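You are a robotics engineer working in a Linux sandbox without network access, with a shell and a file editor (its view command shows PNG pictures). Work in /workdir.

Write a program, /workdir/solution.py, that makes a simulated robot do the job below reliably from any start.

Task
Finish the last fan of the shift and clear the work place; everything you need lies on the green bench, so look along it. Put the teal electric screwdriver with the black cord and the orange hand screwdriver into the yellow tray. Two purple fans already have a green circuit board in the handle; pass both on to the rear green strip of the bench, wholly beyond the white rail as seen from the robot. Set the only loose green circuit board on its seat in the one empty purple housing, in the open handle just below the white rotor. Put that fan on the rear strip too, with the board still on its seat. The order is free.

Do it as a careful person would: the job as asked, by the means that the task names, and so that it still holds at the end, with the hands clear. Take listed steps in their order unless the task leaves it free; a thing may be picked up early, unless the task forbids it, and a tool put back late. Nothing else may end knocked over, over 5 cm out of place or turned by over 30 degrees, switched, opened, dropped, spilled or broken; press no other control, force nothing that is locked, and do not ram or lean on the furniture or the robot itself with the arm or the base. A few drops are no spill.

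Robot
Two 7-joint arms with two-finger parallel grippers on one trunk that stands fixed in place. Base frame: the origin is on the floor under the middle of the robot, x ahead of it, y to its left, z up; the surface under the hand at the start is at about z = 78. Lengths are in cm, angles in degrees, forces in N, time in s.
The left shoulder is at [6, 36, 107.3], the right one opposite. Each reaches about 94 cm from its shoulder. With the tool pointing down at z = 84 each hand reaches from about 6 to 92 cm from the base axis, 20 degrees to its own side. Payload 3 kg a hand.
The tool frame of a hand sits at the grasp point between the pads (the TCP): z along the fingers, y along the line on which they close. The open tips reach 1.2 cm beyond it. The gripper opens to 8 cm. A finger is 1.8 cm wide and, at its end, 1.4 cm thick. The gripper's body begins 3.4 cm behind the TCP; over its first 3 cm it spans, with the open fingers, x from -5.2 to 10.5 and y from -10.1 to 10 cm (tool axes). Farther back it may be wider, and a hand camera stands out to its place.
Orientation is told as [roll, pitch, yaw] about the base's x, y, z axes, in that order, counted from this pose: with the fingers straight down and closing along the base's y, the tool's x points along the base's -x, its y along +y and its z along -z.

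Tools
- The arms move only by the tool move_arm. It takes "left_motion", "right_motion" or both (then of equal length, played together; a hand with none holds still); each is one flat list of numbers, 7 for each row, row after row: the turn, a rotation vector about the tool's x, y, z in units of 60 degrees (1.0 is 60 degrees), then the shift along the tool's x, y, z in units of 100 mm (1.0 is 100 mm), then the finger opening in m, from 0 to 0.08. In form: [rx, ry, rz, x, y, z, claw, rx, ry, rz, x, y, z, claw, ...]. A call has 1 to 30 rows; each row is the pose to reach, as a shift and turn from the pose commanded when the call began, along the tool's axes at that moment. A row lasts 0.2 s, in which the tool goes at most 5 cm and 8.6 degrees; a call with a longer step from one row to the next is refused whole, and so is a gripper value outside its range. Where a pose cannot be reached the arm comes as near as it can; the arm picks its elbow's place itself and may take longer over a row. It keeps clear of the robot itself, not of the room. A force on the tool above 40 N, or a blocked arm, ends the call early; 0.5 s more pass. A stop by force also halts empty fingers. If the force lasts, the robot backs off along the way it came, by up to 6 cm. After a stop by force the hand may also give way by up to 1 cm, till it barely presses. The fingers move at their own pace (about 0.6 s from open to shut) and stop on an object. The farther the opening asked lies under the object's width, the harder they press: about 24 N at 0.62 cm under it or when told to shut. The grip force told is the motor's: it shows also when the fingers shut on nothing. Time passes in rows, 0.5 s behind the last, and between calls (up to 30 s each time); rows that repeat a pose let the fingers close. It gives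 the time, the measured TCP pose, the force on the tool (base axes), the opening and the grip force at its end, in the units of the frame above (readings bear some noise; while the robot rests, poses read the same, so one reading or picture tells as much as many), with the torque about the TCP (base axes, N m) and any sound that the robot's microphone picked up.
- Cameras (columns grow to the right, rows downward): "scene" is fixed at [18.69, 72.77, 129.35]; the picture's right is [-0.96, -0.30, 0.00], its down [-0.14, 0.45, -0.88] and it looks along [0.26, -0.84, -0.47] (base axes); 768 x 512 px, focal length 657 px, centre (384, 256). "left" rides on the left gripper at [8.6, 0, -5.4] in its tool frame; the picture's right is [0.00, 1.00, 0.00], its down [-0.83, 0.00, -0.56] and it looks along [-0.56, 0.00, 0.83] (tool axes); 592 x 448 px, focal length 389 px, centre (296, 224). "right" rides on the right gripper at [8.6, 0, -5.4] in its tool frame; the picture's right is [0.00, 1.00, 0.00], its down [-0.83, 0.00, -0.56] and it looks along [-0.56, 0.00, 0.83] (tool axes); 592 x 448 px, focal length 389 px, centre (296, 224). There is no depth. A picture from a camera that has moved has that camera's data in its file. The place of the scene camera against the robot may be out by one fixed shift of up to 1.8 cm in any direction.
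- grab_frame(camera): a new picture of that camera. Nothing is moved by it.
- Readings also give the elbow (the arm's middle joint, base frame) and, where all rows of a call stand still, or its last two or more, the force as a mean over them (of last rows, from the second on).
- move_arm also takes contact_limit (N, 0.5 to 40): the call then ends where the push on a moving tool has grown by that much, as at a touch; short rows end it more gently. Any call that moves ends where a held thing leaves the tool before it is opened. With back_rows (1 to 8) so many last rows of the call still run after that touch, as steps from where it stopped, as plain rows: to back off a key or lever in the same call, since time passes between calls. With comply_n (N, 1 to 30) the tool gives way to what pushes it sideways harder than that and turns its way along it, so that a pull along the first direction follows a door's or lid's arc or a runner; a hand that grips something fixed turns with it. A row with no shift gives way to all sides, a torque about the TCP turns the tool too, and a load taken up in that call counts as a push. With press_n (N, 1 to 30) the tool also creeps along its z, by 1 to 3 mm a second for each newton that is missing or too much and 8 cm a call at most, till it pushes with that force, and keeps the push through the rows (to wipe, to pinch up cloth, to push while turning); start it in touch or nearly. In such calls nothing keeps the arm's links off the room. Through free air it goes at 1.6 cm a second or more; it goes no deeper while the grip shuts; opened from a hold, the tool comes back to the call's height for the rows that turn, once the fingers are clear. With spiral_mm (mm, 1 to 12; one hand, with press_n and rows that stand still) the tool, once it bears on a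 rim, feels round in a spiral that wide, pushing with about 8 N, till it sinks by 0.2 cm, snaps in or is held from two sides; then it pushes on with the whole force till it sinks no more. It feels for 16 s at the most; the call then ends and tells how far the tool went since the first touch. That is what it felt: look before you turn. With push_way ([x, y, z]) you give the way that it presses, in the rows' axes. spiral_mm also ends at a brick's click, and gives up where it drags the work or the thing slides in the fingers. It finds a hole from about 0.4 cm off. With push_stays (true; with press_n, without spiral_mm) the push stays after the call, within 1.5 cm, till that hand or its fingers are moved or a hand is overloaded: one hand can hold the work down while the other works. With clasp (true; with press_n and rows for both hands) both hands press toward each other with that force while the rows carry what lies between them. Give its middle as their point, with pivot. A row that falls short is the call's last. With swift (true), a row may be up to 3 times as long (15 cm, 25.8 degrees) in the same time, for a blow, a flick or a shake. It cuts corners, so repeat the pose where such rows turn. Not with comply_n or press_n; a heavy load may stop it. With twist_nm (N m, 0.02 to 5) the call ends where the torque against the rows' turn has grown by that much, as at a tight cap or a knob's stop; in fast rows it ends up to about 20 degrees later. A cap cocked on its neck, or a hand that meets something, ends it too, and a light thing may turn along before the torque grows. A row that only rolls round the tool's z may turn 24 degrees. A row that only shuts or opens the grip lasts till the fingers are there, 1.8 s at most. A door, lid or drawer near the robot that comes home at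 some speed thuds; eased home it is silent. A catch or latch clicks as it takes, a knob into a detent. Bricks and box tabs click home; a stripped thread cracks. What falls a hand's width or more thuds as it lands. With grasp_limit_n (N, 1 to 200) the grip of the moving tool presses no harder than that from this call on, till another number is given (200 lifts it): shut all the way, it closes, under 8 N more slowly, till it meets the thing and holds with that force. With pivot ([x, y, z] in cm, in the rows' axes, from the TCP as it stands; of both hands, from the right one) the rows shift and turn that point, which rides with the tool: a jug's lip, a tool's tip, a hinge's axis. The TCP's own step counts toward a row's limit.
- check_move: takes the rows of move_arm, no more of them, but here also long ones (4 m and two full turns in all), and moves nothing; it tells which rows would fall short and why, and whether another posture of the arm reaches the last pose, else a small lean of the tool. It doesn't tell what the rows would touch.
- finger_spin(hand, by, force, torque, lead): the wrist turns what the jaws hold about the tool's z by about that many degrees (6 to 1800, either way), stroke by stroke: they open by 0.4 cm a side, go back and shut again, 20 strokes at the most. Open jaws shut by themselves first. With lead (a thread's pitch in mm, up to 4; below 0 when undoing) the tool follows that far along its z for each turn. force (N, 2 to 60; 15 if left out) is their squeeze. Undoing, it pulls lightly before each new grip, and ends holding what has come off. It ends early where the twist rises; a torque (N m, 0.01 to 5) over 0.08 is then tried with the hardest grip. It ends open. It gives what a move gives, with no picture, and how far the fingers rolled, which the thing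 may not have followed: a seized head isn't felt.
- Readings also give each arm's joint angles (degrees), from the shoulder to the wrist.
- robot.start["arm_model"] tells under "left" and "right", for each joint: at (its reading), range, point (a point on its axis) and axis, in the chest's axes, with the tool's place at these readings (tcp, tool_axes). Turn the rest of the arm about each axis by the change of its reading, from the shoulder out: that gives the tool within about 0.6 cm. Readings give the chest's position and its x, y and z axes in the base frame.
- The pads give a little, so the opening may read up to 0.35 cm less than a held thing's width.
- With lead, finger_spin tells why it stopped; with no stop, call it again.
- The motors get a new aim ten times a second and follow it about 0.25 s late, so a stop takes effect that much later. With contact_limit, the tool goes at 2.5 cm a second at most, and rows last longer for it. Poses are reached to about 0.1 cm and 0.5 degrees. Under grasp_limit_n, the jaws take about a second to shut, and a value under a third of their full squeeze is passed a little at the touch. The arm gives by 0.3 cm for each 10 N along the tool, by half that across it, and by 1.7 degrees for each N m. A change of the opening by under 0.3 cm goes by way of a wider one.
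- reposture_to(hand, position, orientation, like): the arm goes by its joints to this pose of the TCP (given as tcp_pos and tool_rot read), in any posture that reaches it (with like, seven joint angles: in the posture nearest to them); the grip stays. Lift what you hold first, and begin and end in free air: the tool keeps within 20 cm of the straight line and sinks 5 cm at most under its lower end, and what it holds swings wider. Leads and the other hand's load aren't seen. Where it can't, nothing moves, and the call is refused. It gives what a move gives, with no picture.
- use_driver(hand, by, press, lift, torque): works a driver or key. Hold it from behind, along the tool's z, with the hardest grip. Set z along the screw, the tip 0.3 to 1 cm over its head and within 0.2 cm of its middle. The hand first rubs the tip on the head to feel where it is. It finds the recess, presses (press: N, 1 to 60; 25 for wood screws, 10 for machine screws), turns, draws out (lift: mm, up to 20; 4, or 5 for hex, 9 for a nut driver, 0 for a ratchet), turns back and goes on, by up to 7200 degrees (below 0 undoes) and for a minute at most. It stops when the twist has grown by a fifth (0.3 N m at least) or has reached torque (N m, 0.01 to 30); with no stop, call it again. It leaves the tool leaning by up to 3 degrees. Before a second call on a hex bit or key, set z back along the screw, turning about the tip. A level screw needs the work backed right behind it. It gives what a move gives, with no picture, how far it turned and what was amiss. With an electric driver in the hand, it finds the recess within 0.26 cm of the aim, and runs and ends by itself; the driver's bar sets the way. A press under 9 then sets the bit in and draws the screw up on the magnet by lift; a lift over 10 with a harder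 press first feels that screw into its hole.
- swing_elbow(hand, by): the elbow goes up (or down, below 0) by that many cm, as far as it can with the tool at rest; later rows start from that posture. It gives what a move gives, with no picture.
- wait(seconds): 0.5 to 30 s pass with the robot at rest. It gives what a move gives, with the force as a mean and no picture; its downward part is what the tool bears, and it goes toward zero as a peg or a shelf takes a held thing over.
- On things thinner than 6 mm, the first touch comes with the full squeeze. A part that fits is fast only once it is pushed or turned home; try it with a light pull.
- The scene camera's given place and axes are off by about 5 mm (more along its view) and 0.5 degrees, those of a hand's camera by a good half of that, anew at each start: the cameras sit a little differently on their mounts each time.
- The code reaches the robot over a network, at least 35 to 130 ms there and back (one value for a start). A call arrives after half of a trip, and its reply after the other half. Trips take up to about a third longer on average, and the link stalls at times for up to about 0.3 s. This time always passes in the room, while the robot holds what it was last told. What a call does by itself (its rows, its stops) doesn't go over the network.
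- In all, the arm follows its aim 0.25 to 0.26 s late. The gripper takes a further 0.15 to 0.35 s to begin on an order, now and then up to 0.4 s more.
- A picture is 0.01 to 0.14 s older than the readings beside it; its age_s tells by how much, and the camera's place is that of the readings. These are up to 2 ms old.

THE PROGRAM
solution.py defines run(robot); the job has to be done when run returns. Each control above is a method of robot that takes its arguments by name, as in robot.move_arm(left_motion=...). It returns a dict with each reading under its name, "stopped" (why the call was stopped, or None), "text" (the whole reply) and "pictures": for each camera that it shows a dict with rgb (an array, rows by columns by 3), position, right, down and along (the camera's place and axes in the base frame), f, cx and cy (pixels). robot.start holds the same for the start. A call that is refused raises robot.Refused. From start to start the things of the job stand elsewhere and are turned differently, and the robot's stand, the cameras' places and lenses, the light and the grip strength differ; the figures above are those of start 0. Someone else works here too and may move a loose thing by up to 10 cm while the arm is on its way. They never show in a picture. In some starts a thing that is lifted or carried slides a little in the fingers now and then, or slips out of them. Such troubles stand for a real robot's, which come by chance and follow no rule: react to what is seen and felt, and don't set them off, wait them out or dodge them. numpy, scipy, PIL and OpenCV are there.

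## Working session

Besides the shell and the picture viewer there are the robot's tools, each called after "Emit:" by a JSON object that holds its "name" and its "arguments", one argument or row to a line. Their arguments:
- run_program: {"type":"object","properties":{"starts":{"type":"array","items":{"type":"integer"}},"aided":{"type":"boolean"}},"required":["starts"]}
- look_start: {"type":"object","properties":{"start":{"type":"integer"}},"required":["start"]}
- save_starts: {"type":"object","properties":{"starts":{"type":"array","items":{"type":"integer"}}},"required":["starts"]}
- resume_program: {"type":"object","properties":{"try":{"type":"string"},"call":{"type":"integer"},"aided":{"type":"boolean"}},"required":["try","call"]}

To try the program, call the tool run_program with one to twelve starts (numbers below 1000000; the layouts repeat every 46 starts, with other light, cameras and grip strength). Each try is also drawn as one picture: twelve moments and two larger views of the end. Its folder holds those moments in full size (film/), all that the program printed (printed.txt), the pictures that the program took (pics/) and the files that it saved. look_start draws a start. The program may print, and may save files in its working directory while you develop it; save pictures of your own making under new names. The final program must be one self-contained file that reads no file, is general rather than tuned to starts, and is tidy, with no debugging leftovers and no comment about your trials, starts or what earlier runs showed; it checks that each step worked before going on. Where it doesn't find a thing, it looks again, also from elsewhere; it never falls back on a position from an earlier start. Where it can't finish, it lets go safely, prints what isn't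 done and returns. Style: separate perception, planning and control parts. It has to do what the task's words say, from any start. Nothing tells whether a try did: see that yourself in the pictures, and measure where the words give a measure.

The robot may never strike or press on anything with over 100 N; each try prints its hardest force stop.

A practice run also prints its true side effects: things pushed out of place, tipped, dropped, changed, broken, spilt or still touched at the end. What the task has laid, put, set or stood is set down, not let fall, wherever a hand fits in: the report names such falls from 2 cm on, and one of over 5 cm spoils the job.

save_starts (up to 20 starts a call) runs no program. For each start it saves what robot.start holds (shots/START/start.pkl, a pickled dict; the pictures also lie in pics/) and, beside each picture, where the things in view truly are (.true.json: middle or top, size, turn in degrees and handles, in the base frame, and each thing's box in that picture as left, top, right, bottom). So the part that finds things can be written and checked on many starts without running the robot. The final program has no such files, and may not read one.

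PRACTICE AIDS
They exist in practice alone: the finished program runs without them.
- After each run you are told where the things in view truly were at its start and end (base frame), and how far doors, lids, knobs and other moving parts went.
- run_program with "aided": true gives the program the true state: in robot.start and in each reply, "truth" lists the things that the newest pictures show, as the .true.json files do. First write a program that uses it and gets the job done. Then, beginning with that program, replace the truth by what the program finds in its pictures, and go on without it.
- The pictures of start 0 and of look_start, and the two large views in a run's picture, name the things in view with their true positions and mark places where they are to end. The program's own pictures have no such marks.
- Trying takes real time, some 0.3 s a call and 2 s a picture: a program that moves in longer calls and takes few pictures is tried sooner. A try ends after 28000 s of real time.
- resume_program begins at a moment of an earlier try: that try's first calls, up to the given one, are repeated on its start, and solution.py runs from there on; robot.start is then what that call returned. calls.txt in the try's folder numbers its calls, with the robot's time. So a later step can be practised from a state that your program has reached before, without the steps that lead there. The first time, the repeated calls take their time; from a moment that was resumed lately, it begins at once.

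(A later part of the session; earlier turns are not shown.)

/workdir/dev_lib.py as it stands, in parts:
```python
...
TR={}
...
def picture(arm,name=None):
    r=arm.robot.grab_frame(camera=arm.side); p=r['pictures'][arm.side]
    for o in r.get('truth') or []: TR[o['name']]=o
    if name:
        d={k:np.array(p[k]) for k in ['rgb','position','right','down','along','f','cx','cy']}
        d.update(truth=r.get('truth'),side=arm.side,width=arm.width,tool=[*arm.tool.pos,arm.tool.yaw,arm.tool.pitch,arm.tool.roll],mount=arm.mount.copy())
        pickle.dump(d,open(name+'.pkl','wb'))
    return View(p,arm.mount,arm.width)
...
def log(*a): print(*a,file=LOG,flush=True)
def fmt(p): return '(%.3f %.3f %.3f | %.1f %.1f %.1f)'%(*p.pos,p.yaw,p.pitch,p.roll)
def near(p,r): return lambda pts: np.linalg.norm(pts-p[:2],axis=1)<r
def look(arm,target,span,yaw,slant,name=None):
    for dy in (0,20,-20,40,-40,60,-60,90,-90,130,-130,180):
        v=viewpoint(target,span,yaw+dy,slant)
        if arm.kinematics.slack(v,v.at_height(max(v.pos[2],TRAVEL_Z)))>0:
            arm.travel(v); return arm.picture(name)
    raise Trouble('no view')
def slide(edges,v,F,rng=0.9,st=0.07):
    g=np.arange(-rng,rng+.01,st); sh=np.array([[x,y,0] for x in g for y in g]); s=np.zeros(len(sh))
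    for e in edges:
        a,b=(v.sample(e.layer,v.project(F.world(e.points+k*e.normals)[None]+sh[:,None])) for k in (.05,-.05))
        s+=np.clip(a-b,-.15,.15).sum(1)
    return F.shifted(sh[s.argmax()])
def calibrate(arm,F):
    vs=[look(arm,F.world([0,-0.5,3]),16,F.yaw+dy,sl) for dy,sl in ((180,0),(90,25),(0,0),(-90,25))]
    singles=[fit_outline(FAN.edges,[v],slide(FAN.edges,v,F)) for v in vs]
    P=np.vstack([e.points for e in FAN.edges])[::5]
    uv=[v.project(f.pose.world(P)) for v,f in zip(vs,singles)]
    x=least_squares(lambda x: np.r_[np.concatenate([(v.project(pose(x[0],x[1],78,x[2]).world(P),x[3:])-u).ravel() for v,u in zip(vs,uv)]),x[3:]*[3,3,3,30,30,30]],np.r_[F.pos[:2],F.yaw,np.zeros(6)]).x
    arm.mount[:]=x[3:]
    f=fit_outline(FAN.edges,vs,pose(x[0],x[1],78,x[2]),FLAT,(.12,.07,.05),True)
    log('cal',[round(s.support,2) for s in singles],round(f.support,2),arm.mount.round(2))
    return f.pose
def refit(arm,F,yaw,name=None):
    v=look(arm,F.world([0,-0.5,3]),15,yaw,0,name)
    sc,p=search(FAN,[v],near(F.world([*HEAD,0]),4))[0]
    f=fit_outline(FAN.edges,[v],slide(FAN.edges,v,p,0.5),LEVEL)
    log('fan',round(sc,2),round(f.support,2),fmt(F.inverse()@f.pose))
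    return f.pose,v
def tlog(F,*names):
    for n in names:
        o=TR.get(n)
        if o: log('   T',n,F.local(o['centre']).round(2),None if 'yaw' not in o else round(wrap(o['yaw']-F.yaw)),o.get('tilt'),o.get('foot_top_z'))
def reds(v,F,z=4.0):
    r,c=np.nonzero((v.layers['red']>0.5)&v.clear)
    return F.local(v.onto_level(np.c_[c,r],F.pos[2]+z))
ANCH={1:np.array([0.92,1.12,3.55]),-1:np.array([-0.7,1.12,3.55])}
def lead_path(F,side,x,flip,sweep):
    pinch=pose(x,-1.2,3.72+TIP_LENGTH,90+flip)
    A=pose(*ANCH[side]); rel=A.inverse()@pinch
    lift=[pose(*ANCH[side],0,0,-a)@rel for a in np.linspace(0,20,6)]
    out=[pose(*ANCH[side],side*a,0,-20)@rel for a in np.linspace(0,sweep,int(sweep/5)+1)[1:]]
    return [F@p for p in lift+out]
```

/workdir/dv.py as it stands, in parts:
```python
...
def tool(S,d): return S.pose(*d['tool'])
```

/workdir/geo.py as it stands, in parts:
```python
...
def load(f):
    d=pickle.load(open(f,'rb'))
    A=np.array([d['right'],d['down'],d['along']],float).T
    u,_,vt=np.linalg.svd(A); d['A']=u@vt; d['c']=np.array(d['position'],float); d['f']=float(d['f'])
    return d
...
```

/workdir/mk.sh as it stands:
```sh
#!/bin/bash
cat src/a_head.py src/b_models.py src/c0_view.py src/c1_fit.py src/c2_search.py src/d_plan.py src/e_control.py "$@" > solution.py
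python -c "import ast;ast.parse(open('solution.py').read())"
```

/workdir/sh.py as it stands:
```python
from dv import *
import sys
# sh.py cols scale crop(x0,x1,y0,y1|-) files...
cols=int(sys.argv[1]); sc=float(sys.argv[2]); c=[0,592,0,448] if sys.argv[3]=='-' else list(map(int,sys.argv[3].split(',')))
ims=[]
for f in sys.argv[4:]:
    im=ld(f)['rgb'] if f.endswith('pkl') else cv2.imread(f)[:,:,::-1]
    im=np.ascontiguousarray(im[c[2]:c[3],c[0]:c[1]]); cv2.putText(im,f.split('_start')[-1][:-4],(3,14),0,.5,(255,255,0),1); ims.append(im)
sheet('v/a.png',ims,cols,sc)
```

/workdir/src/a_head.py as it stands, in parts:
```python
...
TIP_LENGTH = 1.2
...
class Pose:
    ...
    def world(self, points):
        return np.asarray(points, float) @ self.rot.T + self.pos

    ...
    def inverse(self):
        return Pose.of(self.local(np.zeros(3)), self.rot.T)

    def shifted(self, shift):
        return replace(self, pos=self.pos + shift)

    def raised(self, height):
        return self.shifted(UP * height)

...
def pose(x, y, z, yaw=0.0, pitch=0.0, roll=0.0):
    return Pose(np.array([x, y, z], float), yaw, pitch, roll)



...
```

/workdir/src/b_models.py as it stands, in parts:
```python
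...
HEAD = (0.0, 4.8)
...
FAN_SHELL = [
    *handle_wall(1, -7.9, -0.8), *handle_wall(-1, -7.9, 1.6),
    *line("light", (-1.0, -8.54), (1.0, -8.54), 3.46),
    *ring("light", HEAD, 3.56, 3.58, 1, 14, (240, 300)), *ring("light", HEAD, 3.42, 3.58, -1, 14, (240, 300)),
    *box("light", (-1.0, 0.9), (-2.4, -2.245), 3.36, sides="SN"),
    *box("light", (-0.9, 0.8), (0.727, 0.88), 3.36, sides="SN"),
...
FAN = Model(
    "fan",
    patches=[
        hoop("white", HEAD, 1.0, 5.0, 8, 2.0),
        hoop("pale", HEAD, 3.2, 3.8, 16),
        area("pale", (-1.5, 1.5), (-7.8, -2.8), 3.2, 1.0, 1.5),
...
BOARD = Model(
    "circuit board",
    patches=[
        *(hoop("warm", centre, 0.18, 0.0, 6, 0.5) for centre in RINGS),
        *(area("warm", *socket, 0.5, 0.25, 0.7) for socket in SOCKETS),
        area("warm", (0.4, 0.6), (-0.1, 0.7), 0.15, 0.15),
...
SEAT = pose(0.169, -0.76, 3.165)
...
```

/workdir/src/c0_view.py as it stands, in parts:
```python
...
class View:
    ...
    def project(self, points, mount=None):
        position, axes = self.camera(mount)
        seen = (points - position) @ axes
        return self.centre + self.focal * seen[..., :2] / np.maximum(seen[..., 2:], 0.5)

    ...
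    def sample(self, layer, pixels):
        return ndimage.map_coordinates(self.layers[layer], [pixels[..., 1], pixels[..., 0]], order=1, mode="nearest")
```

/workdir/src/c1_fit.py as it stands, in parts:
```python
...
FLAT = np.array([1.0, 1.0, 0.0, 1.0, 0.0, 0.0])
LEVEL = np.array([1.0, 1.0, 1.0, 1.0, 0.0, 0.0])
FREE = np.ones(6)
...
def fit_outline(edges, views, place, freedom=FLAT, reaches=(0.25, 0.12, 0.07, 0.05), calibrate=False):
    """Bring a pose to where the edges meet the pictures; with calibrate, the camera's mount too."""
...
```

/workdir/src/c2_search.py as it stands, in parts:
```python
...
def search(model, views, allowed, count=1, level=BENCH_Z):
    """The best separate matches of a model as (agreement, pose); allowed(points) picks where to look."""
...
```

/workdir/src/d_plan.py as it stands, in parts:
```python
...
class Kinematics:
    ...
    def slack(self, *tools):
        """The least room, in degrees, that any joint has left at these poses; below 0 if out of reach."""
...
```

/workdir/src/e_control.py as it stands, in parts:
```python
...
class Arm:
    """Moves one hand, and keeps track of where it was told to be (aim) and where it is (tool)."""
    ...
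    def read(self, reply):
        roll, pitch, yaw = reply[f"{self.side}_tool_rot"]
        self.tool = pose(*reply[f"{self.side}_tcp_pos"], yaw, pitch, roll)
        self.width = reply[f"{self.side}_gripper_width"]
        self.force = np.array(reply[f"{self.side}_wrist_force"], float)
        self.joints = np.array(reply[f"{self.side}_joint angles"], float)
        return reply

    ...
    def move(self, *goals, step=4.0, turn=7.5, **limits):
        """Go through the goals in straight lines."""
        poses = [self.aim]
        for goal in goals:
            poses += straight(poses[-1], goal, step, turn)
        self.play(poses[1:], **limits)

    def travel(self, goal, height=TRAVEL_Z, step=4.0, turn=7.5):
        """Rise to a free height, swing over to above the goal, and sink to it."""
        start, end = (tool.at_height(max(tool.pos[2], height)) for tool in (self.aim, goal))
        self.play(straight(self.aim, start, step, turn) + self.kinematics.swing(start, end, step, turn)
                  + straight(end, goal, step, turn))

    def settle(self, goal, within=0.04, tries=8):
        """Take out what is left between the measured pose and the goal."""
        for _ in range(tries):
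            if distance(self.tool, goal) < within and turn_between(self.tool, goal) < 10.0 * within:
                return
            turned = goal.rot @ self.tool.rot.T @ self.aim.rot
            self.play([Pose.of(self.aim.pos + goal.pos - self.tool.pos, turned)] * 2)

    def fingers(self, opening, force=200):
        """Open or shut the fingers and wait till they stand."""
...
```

View /workdir/v/a.png

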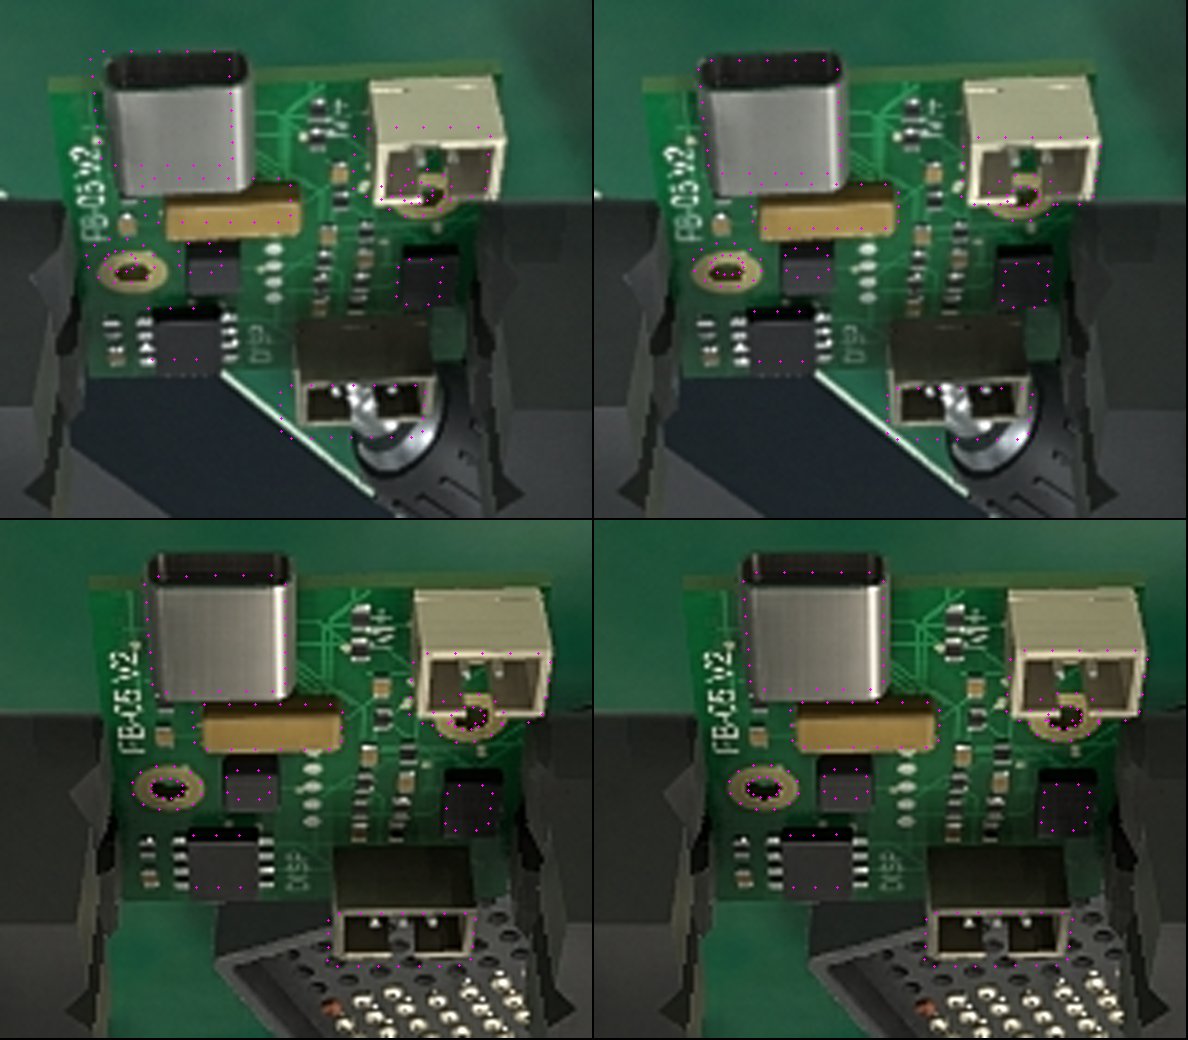

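```bash
cd /workdir; cat >> src/c1_fit.py <<'E'


def snap_outline(edges, views, place, radius, freedom=FLAT, turns=(0.0,), tries=3):
    """The best fit within a radius of a pose, from the few shifts at which the edges show most contrast."""
    steps = np.arange(-radius, radius + 0.01, 0.08)
    shifts = np.stack([*np.meshgrid(steps, steps), np.zeros((len(steps),) * 2)], axis=-1)
    contrast = np.zeros((len(turns), *shifts.shape[:2]))
    for turn, scores in zip(turns, contrast):
        turned = replace(place, yaw=place.yaw + turn)
        for view in views:
            for edge in edges:
                inner, outer = (view.sample(edge.layer, view.project(turned.world(edge.points + side * edge.normals) + shifts[:, :, None]))
                                for side in (0.05, -0.05))
                scores += np.clip(inner - outer, -0.15, 0.15).sum(axis=-1)
    peaks = np.argwhere(contrast == ndimage.maximum_filter(contrast, (3, 5, 5)))
    peaks = peaks[np.argsort(-contrast[tuple(peaks.T)])[:tries]]
    starts = [replace(place, yaw=place.yaw + turns[k]).shifted(shifts[row, column]) for k, row, column in peaks]
    return max((fit_outline(edges, views, start, freedom) for start in starts), key=lambda fit: fit.support)
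E
python - <<'E'
s=open('dev_lib.py').read()
s=s.replace("singles=[fit_outline(FAN.edges,[v],slide(FAN.edges,v,F)) for v in vs]","singles=[snap_outline(FAN.edges,[v],F,0.9,LEVEL) for v in vs]")
s=s[:s.index('def refit')]+'''def refit(arm,F,yaw,name=None,edges=FAN.edges):
    arm.opening=8.0
    v=look(arm,F.world([0,-0.5,3]),16,yaw,0,name)
    sc,p=search(FAN,[v],near(F.world([*HEAD,0]),8))[0]
    f=snap_outline(edges,[v],p,0.7,LEVEL,(-3,0,3))
    log('fan',round(sc,2),round(f.support,2),fmt(F.inverse()@f.pose))
    return f.pose,v
'''+s[s.index('def tlog'):s.index('def lead_path')]+'''def lead_path(F,side,x,flip,sweep,yaw,lift=22,pull=0.0,y=-1.2):
    pinch=pose(x,y,3.72+TIP_LENGTH,90+flip)
    rel=pose(*ANCH[side]).inverse()@pinch
    up=[pose(*ANCH[side],0,0,-a)@rel for a in np.linspace(0,lift,6)]
    out=[]
    for t in np.linspace(0,1,int(sweep/5)+1)[1:]:
        tip=pose(*ANCH[side],side*sweep*t,0,-lift)@rel.shifted([0,-pull*t,0])@pose(0,0,-0.9)
        out.append(replace(tip,yaw=tip.yaw-side*(sweep-yaw)*t)@pose(0,0,0.9))
    return [F@p for p in up+out]
def path_slack(arm,path):
    q=[arm.kinematics.inverse(p) for p in path[::3]+path[-1:]]
    return -99 if any(a is None for a in q) or np.abs(np.diff(q,axis=0)).max()>60 else arm.kinematics.slack(*path[::3],path[-1])
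def do_lead(arm,F,v,side,sweep,yaw,gap=0.1,**kw):
    p=reds(v,F); p=p[(abs(p[:,1]+1.2)<0.9)&(p[:,0]*side>0)&(abs(p[:,0])<2.2)]
    x=p[:,0].mean()
    paths=[lead_path(F,side,x,fl,sweep,yaw,**kw) for fl in (0,180)]
    sl=[path_slack(arm,p) for p in paths]; path=paths[int(np.argmax(sl))]; log('lead',side,x.round(2),len(p),np.round(sl))
    arm.opening=1.2
    arm.travel(path[0].raised(2.0))
    arm.move(path[0].raised(0.15),step=0.4); arm.settle(path[0],0.06); arm.picture(f'at{side}')
    arm.fingers(gap); w=arm.width
    arm.move(*path[1:6]); arm.picture(f'up{side}')
    arm.move(*path[6:]); arm.picture(f'out{side}'); log('  w',w,arm.width); tlog(F,'current fan housing')
    arm.fingers(1.0); arm.move(arm.aim.raised(2.5),step=0.6)
    F,v=refit(arm,F,F.yaw,f'f{side}'); tlog(F,'wide display plug' if side>0 else 'narrow motor plug')
    p=reds(v,F,3.75); p=p[(p[:,0]*side>0)&(p[:,0]>-1.55)&(p[:,0]<1.9)&(p[:,1]<1.5)&(p[:,1]>-3)]; log('  lowest y',p[:,1].min().round(2) if len(p) else None)
    return F,v
def begin(robot):
    arms={s:Arm(robot,s) for s in ('left','right')}
    L,R=arms['left'],arms['right']
    for o in robot.start['truth']: TR[o['name']]=o
    park={'left':pose(42,58,112),'right':pose(42,-58,112)}
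    L.travel(park['left']); R.travel(pose(40,-10,116,0,20)); R.picture()
    o=TR['current fan housing']; F=pose(*o['centre'][:2],78,o['yaw'])
    arm=R
    if TR['circuit board']['centre'][1]+F.pos[1]>0: R.travel(park['right']); arm=L
    return arm,calibrate(arm,F)
def pick_board(arm,F,gx=-0.4,gz=0.95):
    arm.opening=4
    for k in range(2):
        o=TR['circuit board']; v=look(arm,o['centre'],18,o['yaw']+180,0)
    o=TR['circuit board']
    sc,p=search(BOARD,[v],near(np.array(o['centre']),2))[0]
    f=snap_outline(BOARD.edges,[v],p@BOARD.rest,0.3,LEVEL); B=f.pose; log('board',round(sc,2),round(f.support,2),fmt(B))
    grips=[pose(gx,0,gz,fl) for fl in (180,0)]
    G=max(grips,key=lambda g:min(15,arm.kinematics.slack(B@g,F@SEAT@g)))
    arm.travel((B@G).raised(5)); v2=arm.picture('hover')
    f=fit_outline(BOARD.edges,[v,v2],B,LEVEL); log('board hover',round(f.support,2),fmt(f.pose)); B=f.pose
    arm.move((B@G).raised(0.3),contact_limit=5); arm.settle(B@G,0.06); arm.picture('pre')
    arm.fingers(0,8); log('width',arm.width,arm.force); arm.picture('grip')
    arm.move(arm.aim.raised(2),step=0.5)
    return G
def over_seat(arm,F,G):
    over=F@SEAT@G
    arm.travel(over.raised(8)); v1=arm.picture('o8')
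    arm.move(over.raised(3)); v2=arm.picture('o3')
    h=fit_outline(BOARD.edges,[v2],arm.tool@G.inverse(),FREE); G2=(arm.tool.inverse()@h.pose).inverse(); log('held',round(h.support,2),fmt(G2))
    for vs in ([v2],[v1]):
        f=fit_outline(FAN.edges,vs,F,LEVEL); log('fan under',round(f.support,2),fmt(F.inverse()@f.pose))
    return f.pose,G2
def drop(arm,F2,G2,off=(0,0,1.1),gap=3.5):
    goal=F2@SEAT.shifted(off)@G2
    arm.move(goal.raised(0.2),step=0.5); arm.settle(goal,0.025); log('at',fmt(goal.inverse()@arm.tool),arm.force); arm.picture('drop0')
    arm.fingers(gap); arm.picture('drop1')
    arm.move(arm.aim.raised(3),step=0.6)
def check(arm,F):
    F,v=refit(arm,F,F.yaw,'end0',FAN_SHELL); v2=look(arm,F.world([0,-0.5,3]),15,F.yaw+90,25,'end1')
    f=fit_outline(FAN_SHELL,[v,v2],F,LEVEL)
    b=snap_outline(BOARD.edges,[v,v2],F@SEAT,0.4,FREE); log('seated',round(b.support,2),fmt((f.pose@SEAT).inverse()@b.pose)); tlog(F,'circuit board')
'''
open('dev_lib.py','w').write(s)
E
cat > dev_x.py <<'E'
def run(robot):
    arm,F=begin(robot)
    F,v=refit(arm,F,F.yaw,'f0')
    F,v=do_lead(arm,F,v,1,105,85,pull=0.1)
    F,v=do_lead(arm,F,v,-1,60,60)
    G=pick_board(arm,F)
    F2,G2=over_seat(arm,F,G)
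    pickle.dump((arm.side,arm.mount,(*F2.pos,F2.yaw),(*G2.pos,G2.yaw,G2.pitch,G2.roll)),open('state.pkl','wb'))
    drop(arm,F2,G2); check(arm,F)
E
./mk.sh dev_lib.py dev_x.py
```

```text
(no output)
```

Emit:
{"name": "run_program", "arguments": {
  "starts": [0,2,3],
  "aided": true
}}

```text
start 0: the program ran to its end; ended at 140 s after 88 calls; force stops 0; side effects: none; picture: runs/015_start0/film.png
truly, at the start (base frame, cm): electric screwdriver middle [29.7, -26.0, 79.9], turned 7.0 degrees; yellow tray middle [50.8, -39.7, 80.0], turned -91.0 degrees; hand screwdriver middle [47.1, 21.3, 79.5], turned -76.0 degrees; right finished fan housing middle [63.0, 18.7, 81.3], turned -93.0 degrees; rear bench strip top [84.0, 1.0, 78.0], turned -90.0 degrees; left finished fan housing middle [63.0, 28.0, 81.3], turned -96.0 degrees; circuit board middle [56.3, -17.8, 78.4], turned -155.0 degrees; current fan board seat top [37.2, -0.2, 80.8], turned 56.0 degrees; current fan housing middle [36.5, -0.1, 80.5], turned 56.0 degrees; display lead middle [61.3, 18.0, 82.4]; motor lead middle [62.2, 20.5, 82.6]; wide display plug middle [58.3, 18.7, 81.6], turned 57.0 degrees; fitted circuit board middle [62.3, 18.5, 82.1], turned -93.0 degrees; narrow motor plug middle [60.6, 21.5, 81.5], turned -93.0 degrees; display lead middle [62.0, 26.2, 82.6]; wide display plug middle [60.3, 25.6, 81.5], turned -96.0 degrees
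truly, at the end (base frame, cm): electric screwdriver middle [29.7, -26.0, 79.9], turned 7.0 degrees; yellow tray middle [50.8, -39.7, 80.0], turned -91.0 degrees; hand screwdriver middle [47.1, 21.3, 79.5], turned -76.0 degrees; right finished fan housing middle [63.0, 18.7, 81.3], turned -93.0 degrees; rear bench strip top [84.0, 1.0, 78.0], turned -90.0 degrees; left finished fan housing middle [63.0, 28.0, 81.3], turned -96.0 degrees; circuit board middle [36.6, 0.1, 81.6], turned 58.0 degrees; current fan board seat top [36.4, 0.2, 80.8], turned 55.0 degrees; current fan housing middle [35.6, 0.3, 80.5], turned 55.0 degrees; display lead middle [37.0, 3.0, 81.9]; current fan rotor middle [31.7, 3.1, 82.0], turned to 1.3 degrees (shut 0.0, open 360.0); motor lead middle [34.4, -1.6, 80.7]; wide display plug middle [39.2, 4.1, 80.6], turned -51.0 degrees; screwdriver bit middle [28.6, -13.2, 79.9], turned to -0.0 degrees (shut 0.0, open 360.0); torque ring middle [29.0, -16.2, 79.9], turned to 45.0 degrees (shut 0.0, open 180.0); screw tray middle [43.2, -14.9, 79.5], turned -100.0 degrees
truly, parts that move: torque ring turns from 0 (shut) to 180 (open) degrees: 45 at the start, 45 to 45 on the way, 45 at the end; screwdriver bit turns from 0 (shut) to 360 (open) degrees: -0 at the start, -0 to -0 on the way, -0 at the end; start lever turns from 0 (shut) to 8 (open) degrees: -0 at the start, -0 to -0 on the way, -0 at the end; current fan rotor turns from 0 (shut) to 360 (open) degrees: -0 at the start, -0 to 4.6 on the way, 1.3 at the end

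start 2: the program crashed; ended at 105 s after 57 calls; force stops 0; side effects: fan lead is still touched; picture: runs/015_start2/film.png
truly, at the start (base frame, cm): electric screwdriver middle [34.8, -25.9, 79.9], turned 7.0 degrees; yellow tray middle [54.6, -41.8, 80.0], turned -10.0 degrees; hand screwdriver middle [55.1, 30.9, 79.5], turned 89.0 degrees; right finished fan housing middle [68.0, 18.7, 81.3], turned -93.0 degrees; rear bench strip top [89.0, 1.0, 78.0], turned -90.0 degrees; left finished fan housing middle [68.0, 28.0, 81.3], turned -96.0 degrees; circuit board middle [60.7, -1.1, 78.4], turned -145.0 degrees; current fan board seat top [47.3, 3.2, 80.8], turned 132.0 degrees; current fan housing middle [47.0, 2.5, 80.5], turned 132.0 degrees; screw middle [46.5, -17.0, 80.1], turned -32.0 degrees; screw middle [46.6, -16.4, 80.1], turned -70.0 degrees; screw middle [46.7, -15.8, 80.1], turned -48.0 degrees; screw middle [46.8, -15.2, 80.1], turned -28.0 degrees; screw middle [47.0, -14.6, 80.1], turned -29.0 degrees; screw middle [46.3, -14.5, 80.1], turned -57.0 degrees; screw middle [47.1, -14.0, 80.1], turned -23.0 degrees
truly, at the end (base frame, cm): electric screwdriver middle [34.8, -25.9, 79.9], turned 7.0 degrees; yellow tray middle [54.6, -41.8, 80.0], turned -10.0 degrees; hand screwdriver middle [55.1, 30.9, 79.5], turned 89.0 degrees; right finished fan housing middle [68.0, 18.7, 81.3], turned -93.0 degrees; rear bench strip top [89.0, 1.0, 78.0], turned -90.0 degrees; left finished fan housing middle [68.0, 28.0, 81.3], turned -96.0 degrees; circuit board middle [60.7, -1.0, 78.4], turned -144.0 degrees; current fan board seat top [63.0, -4.3, 80.8], turned -35.0 degrees; current fan housing middle [63.1,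 -3.6, 80.5], turned -35.0 degrees; motor lead middle [62.0, -1.3, 81.5]; narrow motor plug middle [60.2, -0.1, 79.6], turned 32.0 degrees; current fan rotor middle [65.9, 0.3, 82.0], turned to 4.8 degrees (shut 0.0, open 360.0); display lead middle [66.2, -4.6, 81.7]; wide display plug middle [68.3, -5.9, 80.2], turned 99.0 degrees; screw tray middle [48.2, -14.9, 79.5], turned -100.0 degrees; fitted circuit board middle [67.3, 18.5, 82.1], turned -93.0 degrees
truly, parts that move: current fan rotor turns from 0 (shut) to 360 (open) degrees: 0 at the start, -1 to 12.3 on the way, 4.8 at the end; screwdriver bit turns from 0 (shut) to 360 (open) degrees: -0 at the start, -0 to -0 on the way, -0 at the end; torque ring turns from 0 (shut) to 180 (open) degrees: 45 at the start, 45 to 45 on the way, 45 at the end; start lever turns from 0 (shut) to 8 (open) degrees: -0 at the start, -0 to -0 on the way, -0 at the end; direction switch slides from 0 (shut) to 14 (open) mm: 0 at the start, 0 to 0 on the way, 0 at the end; right finished fan rotor turns from 0 (shut) to 360 (open) degrees: -0 at the start, -0 to -0 on the way, -0 at the end
Traceback (most recent call last):
  File "solution.py", line 873, in run
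    G=pick_board(arm,F)
  File "solution.py", line 847, in pick_board
    arm.move((B@G).raised(0.3),contact_limit=5); arm.settle(B@G,0.06); arm.picture('pre')
    ~~~~~~~~^^^^^^^^^^^^^^^^^^^^^^^^^^^^^^^^^^^
  File "solution.py", line 721, in move
    self.play(poses[1:], **limits)
    ~~~~~~~~~^^^^^^^^^^^^^^^^^^^^^
  File "solution.py", line 712, in play
    raise (Slipped if "left the tool" in stopped else Touched)(stopped)
<run_path>.Touched: stopped in row 2 (left hand): the force on the tool changed by as much as was asked; the commanded pose now lies on the row's line, as far along as the tool got

start 3: the program crashed; ended at 106 s after 69 calls; force stops 0; side effects: fan is still touched; board is still touched; picture: runs/015_start3/film.png
truly, at the start (base frame, cm): electric screwdriver middle [29.8, -25.9, 79.9], turned 7.0 degrees; yellow tray middle [51.9, -39.9, 80.0], turned 171.0 degrees; hand screwdriver middle [42.9, 17.9, 79.5], turned -84.0 degrees; right finished fan housing middle [63.0, 18.7, 81.3], turned -93.0 degrees; rear bench strip top [84.0, 1.0, 78.0], turned -90.0 degrees; left finished fan housing middle [63.0, 28.0, 81.3], turned -96.0 degrees; circuit board middle [53.5, 0.7, 78.4], turned 171.0 degrees; current fan board seat top [34.1, 1.1, 80.8], turned -91.0 degrees; current fan housing middle [34.8, 1.4, 80.5], turned -91.0 degrees; display lead middle [62.0, 26.3, 82.6]; narrow motor plug middle [58.4, 28.6, 81.6], turned 4.0 degrees; motor lead middle [61.4, 28.7, 82.4]; motor lead middle [62.2, 20.5, 82.6]; wide display plug middle [58.3, 18.7, 81.6], turned 57.0 degrees; wide display plug middle [60.3, 25.7, 81.5], turned -96.0 degrees; display lead middle [61.3, 18.0, 82.4]
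truly, at the end (base frame, cm): electric screwdriver middle [29.8, -25.9, 79.9], turned 7.0 degrees; yellow tray middle [51.9, -39.9, 80.0], turned 171.0 degrees; hand screwdriver middle [42.9, 17.9, 79.5], turned -84.0 degrees; right finished fan housing middle [63.0, 18.7, 81.3], turned -93.0 degrees; rear bench strip top [84.0, 1.0, 78.0], turned -90.0 degrees; left finished fan housing middle [63.0, 28.0, 81.3], turned -96.0 degrees; circuit board middle [38.6, 4.0, 82.7], turned 53.0 degrees; current fan board seat top [29.7, 10.0, 81.1], turned -117.0 degrees; current fan housing middle [30.4, 10.0, 80.8], turned -117.0 degrees; current fan rotor middle [34.8, 7.7, 82.2], turned to 8.7 degrees (shut 0.0, open 360.0); display lead middle [29.7, 7.2, 82.0]; wide display plug middle [27.9, 6.3, 80.2], turned -140.0 degrees; motor lead middle [30.7, 11.9, 82.2]; narrow motor plug middle [29.0, 13.6, 80.5], turned 69.0 degrees; screw middle [40.8, -13.8, 80.1], turned -18.0 degrees; screw middle [41.4, -13.9, 80.1], turned -14.0 degrees
truly, parts that move: torque ring turns from 0 (shut) to 180 (open) degrees: 45 at the start, 45 to 45 on the way, 45 at the end; start lever turns from 0 (shut) to 8 (open) degrees: -0 at the start, -0 to -0 on the way, -0 at the end; current fan rotor turns from 0 (shut) to 360 (open) degrees: 0 at the start, -2.6 to 11.5 on the way, 8.7 at the end; screwdriver bit turns from 0 (shut) to 360 (open) degrees: -0 at the start, -0 to -0 on the way, -0 at the end; direction switch slides from 0 (shut) to 14 (open) mm: 0 at the start, 0 to 0 on the way, 0 at the end; right finished fan rotor turns from 0 (shut) to 360 (open) degrees: -0 at the start, -0 to -0 on the way, -0 at the end
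Traceback (most recent call last):
  File "solution.py", line 876, in run
    drop(arm,F2,G2); check(arm,F)
    ~~~~^^^^^^^^^^^
  File "solution.py", line 861, in drop
    arm.move(goal.raised(0.2),step=0.5); arm.settle(goal,0.025); log('at',fmt(goal.inverse()@arm.tool),arm.force); arm.picture('drop0')
                                         ~~~~~~~~~~^^^^^^^^^^^^
  File "solution.py", line 735, in settle
    self.play([Pose.of(self.aim.pos + goal.pos - self.tool.pos, turned)] * 2)
    ~~~~~~~~~^^^^^^^^^^^^^^^^^^^^^^^^^^^^^^^^^^^^^^^^^^^^^^^^^^^^^^^^^^^^^^^^
  File "solution.py", line 714, in play
    raise Trouble(f"the {self.side} arm fell short")
<run_path>.Trouble: the left arm fell short
```

```bash
cd /workdir; tail -n 40 runs/015_start{0,2,3}/log.txt; python sh.py 6 0.57 116,476,40,400 runs/015_start{0,2,3}/{up1,out1,f1,up-1,out-1,f-1}.pkl runs/015_start{0,3}/{o8,o3}.pkl runs/015_start0/{drop1,end0}.pkl
```

```text
==> runs/015_start0/log.txt <==
cal [0.98, 0.98, 0.98, 0.96] 0.98 [0.05 0.17 0.04 0.02 0.22 0.08]
fan 0.96 1.0 (-0.011 -0.059 -0.041 | -0.0 0.0 0.0)
lead 1 1.07 291 [-99 -99]
  w 0.01 0.01
   T current fan housing [0.37 0.37 2.54] 3 0 [78.0, 83.0]
fan 0.98 0.97 (0.196 0.549 0.012 | 4.4 0.0 0.0)
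   T wide display plug [ 5.3  -0.71  2.63] -111 3 [80.3, 81.0]
  lowest y 0.67
lead -1 -1.76 251 [ 22. -99.]
  w 0.02 0.02
   T current fan housing [-0.12  0.11  2.53] -3 0 [78.0, 83.0]
fan 0.97 0.98 (-0.266 0.093 0.006 | -3.7 0.0 0.0)
   T narrow motor plug [-3.19 -1.82  1.72] 123 3 [79.3, 80.0]
  lowest y 0.76
board 0.99 0.99 (56.412 -17.915 78.462 | -155.6 12.0 0.0)
board hover 0.95 (56.412 -17.915 78.439 | -155.5 12.0 0.0)
width 2.77 [-0.3 -0.2  0.5]
held 0.64 (-0.143 0.133 0.962 | -179.5 -3.6 4.2)
fan under 0.79 (0.030 0.034 0.118 | 0.0 0.0 0.0)
fan under 0.97 (0.041 -0.025 0.060 | -0.0 0.0 0.0)
at (0.072 -0.019 -0.027 | -0.1 0.2 0.0) [1.6 0.3 1.3]
fan 0.96 0.86 (-0.066 0.406 -0.003 | -1.8 0.0 0.0)
seated 0.97 (0.049 -0.316 0.383 | 2.7 -4.2 -6.6)
   T circuit board [ 0.49 -0.92  3.63] 3 9 [80.8, 82.4]

==> runs/015_start2/log.txt <==
cal [1.0, 0.98, 0.97, 0.95] 0.91 [-0.2   0.24  0.25  0.02  0.32  0.12]
fan 0.95 0.98 (-0.012 -0.008 -0.017 | -0.0 0.0 0.0)
lead 1 1.06 264 [ 35. -99.]
  w 0.03 0.03
   T current fan housing [0.61 0.35 2.52] 5 0 [78.0, 83.0]
fan 0.97 0.98 (0.306 0.529 0.009 | 6.0 0.0 0.0)
   T wide display plug [5.79 0.69 2.61] -96 4 [80.3, 81.0]
  lowest y 0.61
lead -1 -1.79 288 [34. -2.]
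  w 0.0 0.0
   T current fan housing [0.1  0.15 2.51] -2 0 [78.0, 83.0]
fan 0.58 0.13 (7.453 -7.135 -0.755 | 35.0 0.0 0.0)
   T narrow motor plug [-3.05  6.02  9.36] -131 17 [86.2, 87.0]
  lowest y None
board 0.85 0.86 (60.806 -0.951 78.518 | -144.4 12.0 -0.0)
board hover 0.53 (60.810 -0.949 78.608 | -144.4 12.0 -0.0)

==> runs/015_start3/log.txt <==
cal [0.95, 0.98, 0.98, 0.95] 0.95 [-0.13 -0.08 -0.31  0.2   0.14  0.04]
fan 0.88 0.98 (0.006 -0.001 0.026 | -0.1 0.0 0.0)
lead 1 1.06 251 [21. 21.]
  w 0.0 0.0
   T current fan housing [0.56 0.25 2.47] 5 0 [78.0, 83.0]
fan 0.98 0.96 (0.198 0.515 -0.047 | 4.7 0.0 0.0)
   T wide display plug [ 4.22 -0.82  2.12] -50 2 [79.7, 80.5]
  lowest y 0.69
lead -1 -1.66 231 [18. 13.]
  w 0.02 0.02
   T current fan housing [-0.04  0.03  2.52] -1 0 [78.0, 83.0]
fan 0.61 0.08 (-3.583 2.582 0.466 | 139.4 0.0 0.0)
   T narrow motor plug [-0.85  4.29  4.26] 142 1 [82.4, 83.1]
  lowest y None
board 0.98 0.99 (53.683 0.715 78.513 | 171.0 12.0 0.0)
board hover 0.93 (53.682 0.709 78.458 | 171.1 12.0 0.0)
width 2.75 [ 0.5 -1.3  0. ]
held 0.78 (-0.445 -0.038 0.955 | -179.7 3.7 -0.6)
fan under 0.12 (0.115 0.015 0.042 | -8.0 0.0 0.0)
fan under 0.05 (-0.468 -0.312 -0.453 | -0.1 0.0 0.0)
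```

View /workdir/v/a.png

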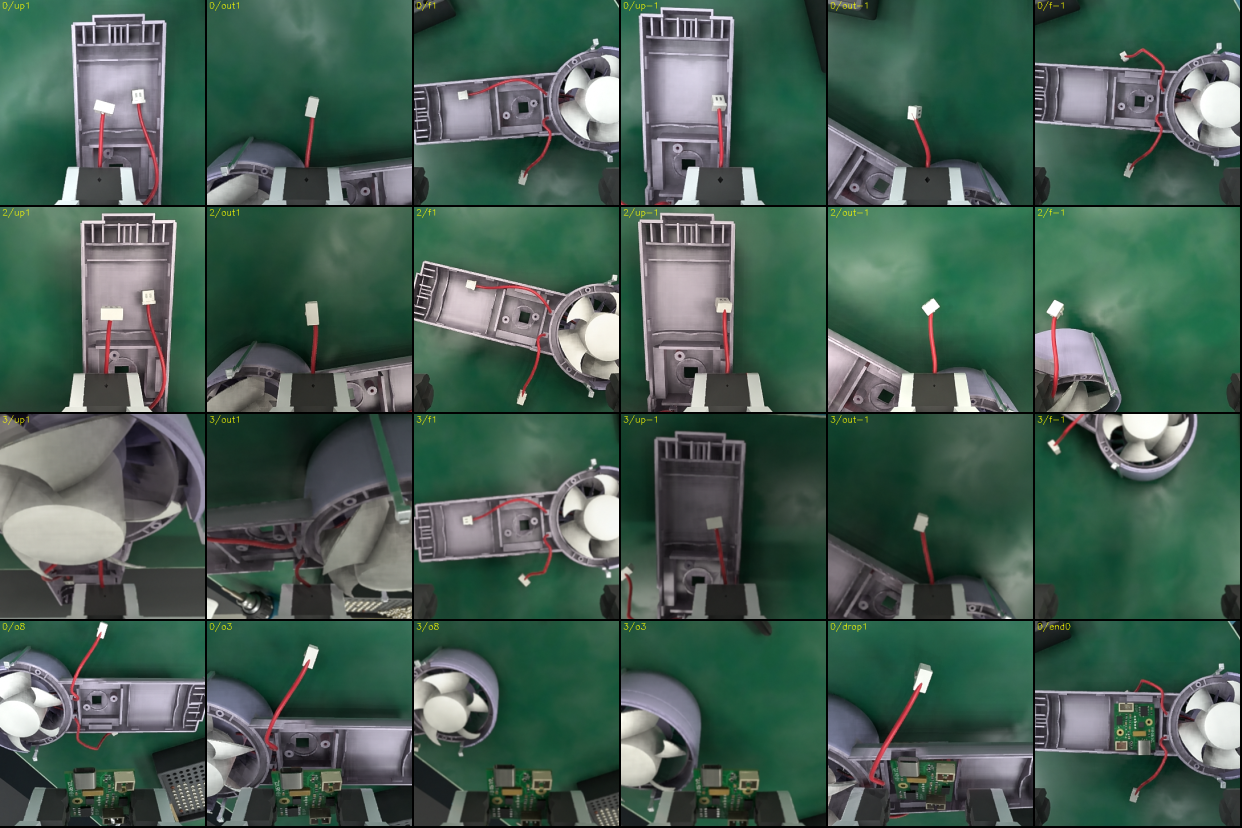

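```bash
cd /workdir; grep -n grab runs/015_start0/calls.txt | tr '\n' ' '; cat >> dev_lib.py <<'E'
def resume(robot,f):
    d=pickle.load(open('/workdir/runs/'+f+'.pkl','rb')); arm=Arm(robot,d['side']); arm.mount[:]=d['mount']; arm.opening=arm.width
    for o in d['truth']+list(robot.start.get('truth') or []): TR[o['name']]=o
    o=TR['current fan housing']; return arm,pose(*o['centre'][:2],78,o['yaw'])
def pick_socket(arm,F,B0,gx=-0.95,gz=0.22):
    arm.opening=1.7
    v=look(arm,B0,18,-155+180,0)
    sc,p=search(BOARD,[v],near(np.array(B0),2))[0]
    f=snap_outline(BOARD.edges,[v],p@BOARD.rest,0.3,LEVEL); B=f.pose; log('board',round(sc,2),round(f.support,2),fmt(B))
    grips=[pose(gx,-0.6,gz+TIP_LENGTH,fl) for fl in (180,0)]
    G=max(grips,key=lambda g:min(15,arm.kinematics.slack(B@g,F@SEAT@g)))
    arm.travel((B@G).raised(4)); v2=arm.picture('hover')
    f=fit_outline(BOARD.edges,[v,v2],B,LEVEL); log('board hover',round(f.support,2),fmt(f.pose)); B=f.pose
    arm.move(B@G.raised(0.5),contact_limit=5); arm.settle(B@G.raised(0.5),0.08); arm.move(B@G); arm.settle(B@G,0.06); arm.picture('pre')
    arm.fingers(0,8); log('width',arm.width,arm.force); arm.picture('grip')
    arm.move(arm.aim.raised(2),step=0.5)
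    return G
E
cat > dev_x.py <<'E'
def run(robot):
    arm,F=resume(robot,'015_start0/f-1')
    F,v=refit(arm,F,F.yaw)
    for g in (0.12,0.15,0.2,0.25,0.3,0.4):
        arm.fingers(1.2); arm.fingers(g); r=robot.wait(seconds=1); log(g,arm.width,r[arm.side+'_gripper_width'],r[arm.side+'_grip_force'])
    G=pick_socket(arm,F,[56.4,-17.9,78.4])
    F2,G2=over_seat(arm,F,G)
    drop(arm,F2,G2,(0,0,0.08),1.5); check(arm,F)
E
./mk.sh dev_lib.py dev_x.py
```

```text
3:3 5.9 s grab_frame 6:6 15.0 s grab_frame 8:8 18.5 s grab_frame 10:10 22.4 s grab_frame 12:12 26.6 s grab_frame 14:14 31.3 s grab_frame 21:21 41.8 s grab_frame 24:24 45.2 s grab_frame 27:27 50.9 s grab_frame 32:32 61.4 s grab_frame 43:43 76.2 s grab_frame 46:46 79.8 s grab_frame 48:48 83.1 s grab_frame 52:52 88.8 s grab_frame 54:54 91.8 s grab_frame 56:56 93.2 s grab_frame 58:58 96.2 s grab_frame 61:61 100.1 s grab_frame 64:64 104.2 s grab_frame 68:68 113.9 s grab_frame 70:70 115.2 s grab_frame 80:80 125.5 s grab_frame 82:82 127.5 s grab_frame 86:86 136.3 s grab_frame 88:88 140.3 s grab_frame 
```

Emit:
{"name": "resume_program", "arguments": {
  "try": "015_start0",
  "call": 52,
  "aided": true
}}

```text
start 0: the program ran to its end; ended at 175 s after 59 calls; force stops 1, the hardest at 42 N; side effects: none; picture: runs/016_start0/film.png
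truly, at the start (base frame, cm): electric screwdriver middle [29.7, -26.0, 79.9], turned 7.0 degrees; yellow tray middle [50.8, -39.7, 80.0], turned -91.0 degrees; hand screwdriver middle [47.1, 21.3, 79.5], turned -76.0 degrees; right finished fan housing middle [63.0, 18.7, 81.3], turned -93.0 degrees; rear bench strip top [84.0, 1.0, 78.0], turned -90.0 degrees; left finished fan housing middle [63.0, 28.0, 81.3], turned -96.0 degrees; circuit board middle [56.3, -17.8, 78.4], turned -155.0 degrees; current fan board seat top [37.2, -0.2, 80.8], turned 56.0 degrees; current fan housing middle [36.5, -0.1, 80.5], turned 56.0 degrees; display lead middle [61.3, 18.0, 82.4]; motor lead middle [62.2, 20.5, 82.6]; wide display plug middle [58.3, 18.7, 81.6], turned 57.0 degrees; fitted circuit board middle [62.3, 18.5, 82.1], turned -93.0 degrees; narrow motor plug middle [60.6, 21.5, 81.5], turned -93.0 degrees; display lead middle [62.0, 26.2, 82.6]; wide display plug middle [60.3, 25.6, 81.5], turned -96.0 degrees
truly, at the end (base frame, cm): electric screwdriver middle [29.7, -26.0, 79.9], turned 7.0 degrees; yellow tray middle [50.8, -39.7, 80.0], turned -91.0 degrees; hand screwdriver middle [47.1, 21.3, 79.5], turned -76.0 degrees; right finished fan housing middle [63.0, 18.7, 81.3], turned -93.0 degrees; rear bench strip top [84.0, 1.0, 78.0], turned -90.0 degrees; left finished fan housing middle [63.0, 28.0, 81.3], turned -96.0 degrees; circuit board middle [37.0, -0.6, 81.8], turned 78.0 degrees; current fan board seat top [37.2, 0.8, 80.8], turned 63.0 degrees; current fan housing middle [36.5, 0.8, 80.5], turned 63.0 degrees; display lead middle [37.5, 3.1, 82.2]; motor lead middle [37.2, -0.9, 81.5]; current fan rotor middle [32.2, 3.0, 82.0], turned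 to 0.6 degrees (shut 0.0, open 360.0); wide display plug middle [39.6, 3.1, 81.2], turned -10.0 degrees; narrow motor plug middle [40.0, -1.7, 81.0], turned -49.0 degrees; screwdriver bit middle [28.6, -13.2, 79.9], turned to -0.0 degrees (shut 0.0, open 360.0); screw tray middle [43.2, -14.9, 79.5], turned -100.0 degrees
truly, parts that move: torque ring turns from 0 (shut) to 180 (open) degrees: 45 at the start, 45 to 45 on the way, 45 at the end; screwdriver bit turns from 0 (shut) to 360 (open) degrees: -0 at the start, -0 to -0 on the way, -0 at the end; start lever turns from 0 (shut) to 8 (open) degrees: -0 at the start, -0 to -0 on the way, -0 at the end; current fan rotor turns from 0 (shut) to 360 (open) degrees: -0 at the start, -0 to 0.8 on the way, 0.6 at the end
```

```bash
cd /workdir; cat runs/016_start0/log.txt; python sh.py 3 0.9 66,526,48,448 runs/016_start0/{pre,grip,o8,drop0,drop1,end0}.pkl; cat runs/016_start0/calls.txt | awk '{printf "%s:%s%s ",$1,$2,substr($4,1,1)}'
```

```text
fan 0.99 0.97 (-0.091 0.015 -0.017 | -0.7 0.0 0.0)
0.12 0.0 0.0 18.8
0.15 0.0 0.0 19.3
0.2 0.2 0.2 0.0
0.25 0.18 0.18 0.0
0.3 0.19 0.19 0.0
0.4 0.41 0.41 0.1
board 0.98 0.99 (56.420 -17.875 78.512 | -155.6 12.0 0.0)
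board hover 0.96 (56.424 -17.882 78.452 | -155.8 12.0 0.0)
width 0.94 [0.  1.  0.2]
held 0.29 (-1.872 -1.225 2.044 | 16.5 -0.6 -2.6)
fan under 0.77 (0.107 0.001 -0.011 | -0.3 0.0 0.0)
fan under 0.94 (0.032 0.033 -0.050 | -0.4 0.0 0.0)
at (0.063 -0.064 0.065 | 0.3 -0.0 -0.5) [ 1.6 -0.2  1.9]
fan 0.95 0.86 (0.072 0.034 -0.012 | 1.8 0.0 0.0)
seated 0.31 (0.088 0.377 -0.014 | 2.7 14.6 11.0)
   T circuit board [-0.9  -1.1   3.83] 16 7 [81.0, 82.5]
1:3.5m 2:5.7m 3:5.8g 4:10.9m 5:14.9m 6:15.0g 7:18.4m 8:18.5g 9:22.3m 10:22.4g 11:26.4m 12:26.5g 13:31.1m 14:31.2g 15:35.7m 16:37.3m 17:38.3m 18:39.3m 19:40.4m 20:41.4m 21:41.6g 22:43.3m 23:44.9m 24:45.0g 25:49.8m 26:50.5m 27:50.7g 28:52.6m 29:54.2m 30:58.9m 31:60.9m 32:61.0g 33:65.7m 34:67.2m 35:68.3m 36:69.3m 37:70.4m 38:71.5m 39:72.4m 40:73.5m 41:74.5m 42:75.6m 43:75.7g 44:77.6m 45:79.3m 46:79.4g 47:82.5m 48:82.6g 49:84.5m 50:86.1m 51:88.1m 52:88.2g 53:89.5m 54:89.7g 55:92.2m 56:94.1m 57:95.5m 58:97.2w 59:99.0m 60:100.7m 61:102.1m 62:103.8w 63:105.6m 64:107.2m 65:108.9w 66:110.5m 67:112.2m 68:113.8w 69:115.5m 70:117.3m 71:118.8m 72:120.4w 73:122.2m 74:124.1m 75:125.7w 76:128.5m 77:128.7g 78:133.6m 79:136.0m 80:136.2g 81:138.3m 82:139.4m 83:140.2m 84:141.3m 85:141.4g 86:143.7m 87:145.2m 88:145.3g 89:147.0m 90:151.6m 91:152.9m 92:153.0g 93:154.1m 94:154.2g 95:156.1m 96:157.2m 97:158.2m 98:159.3m 99:160.3m 100:161.3m 101:162.4m 102:163.4m 103:164.5m 104:164.6g 105:166.5m 106:166.7g 107:168.5m 108:170.8m 109:170.9g 110:175.1m 111:175.2g 
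```

View /workdir/v/a.png

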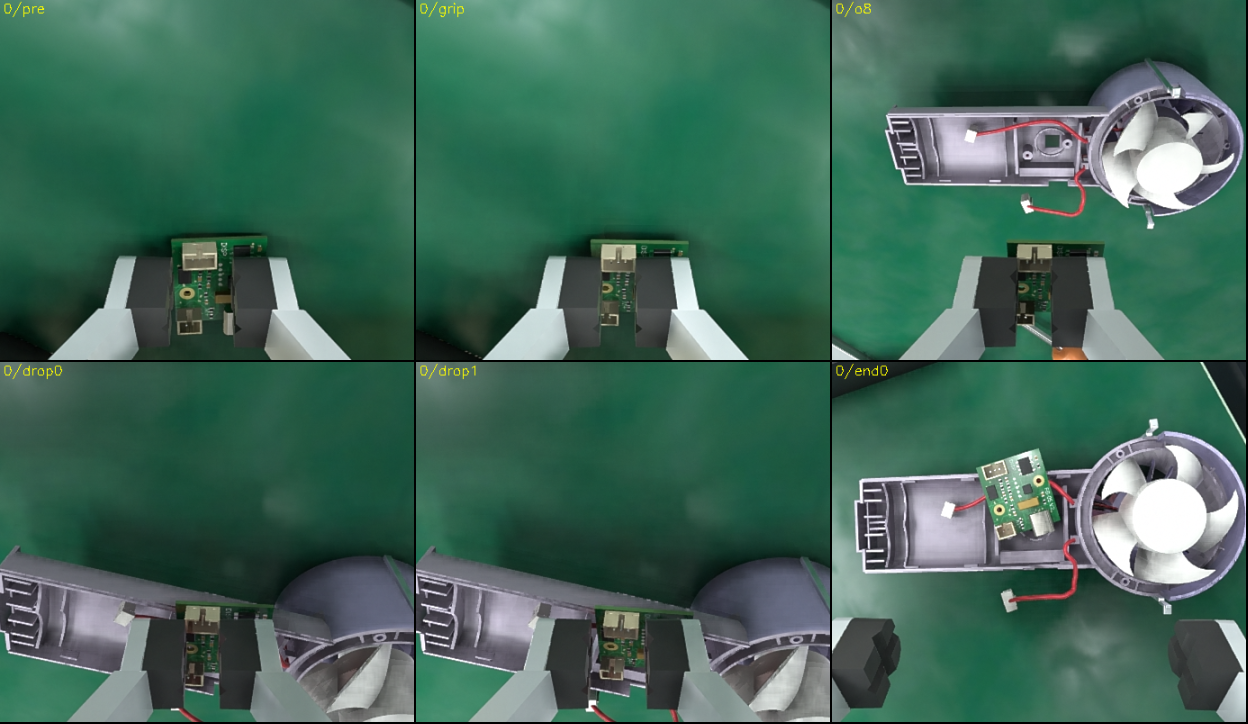

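```bash
cd /workdir; cat > dev_x.py <<'E'
def run(robot):
    arm,F=resume(robot,'015_start0/f0')
    F,v=refit(arm,F,F.yaw)
    for k,(g,tw) in enumerate(((0.2,0),(0.18,0),(0.16,0),(0.2,20))):
        p=reds(v,F); p=p[(abs(p[:,1]+1.2)<0.9)&(p[:,0]>0)&(abs(p[:,0])<2.2)]; x=p[:,0].mean()
        path=lead_path(F,1,x,0,60,60)[:6]
        arm.opening=1.2
        arm.travel(path[0].raised(2.0)); arm.move(path[0].raised(0.15),step=0.4); arm.settle(path[0],0.07,3)
        arm.fingers(g); w=arm.width; gf=robot.wait(seconds=0.5)[arm.side+'_grip_force']
        if tw: path=[replace(p,yaw=p.yaw+tw) if i==0 else p@pose(0,0,0,tw) for i,p in enumerate(path)]
        arm.move(*path); arm.picture(f'up{k}'); log(g,tw,x.round(2),w,gf,arm.width); tlog(F,'wide display plug')
        arm.move(*path[::-1]); arm.fingers(1.2); arm.move(arm.aim.raised(2.5),step=0.6)
        F,v=refit(arm,F,F.yaw,f'f{k}'); tlog(F,'wide display plug')
E
./mk.sh dev_lib.py dev_x.py
```

```text
(no output)
```

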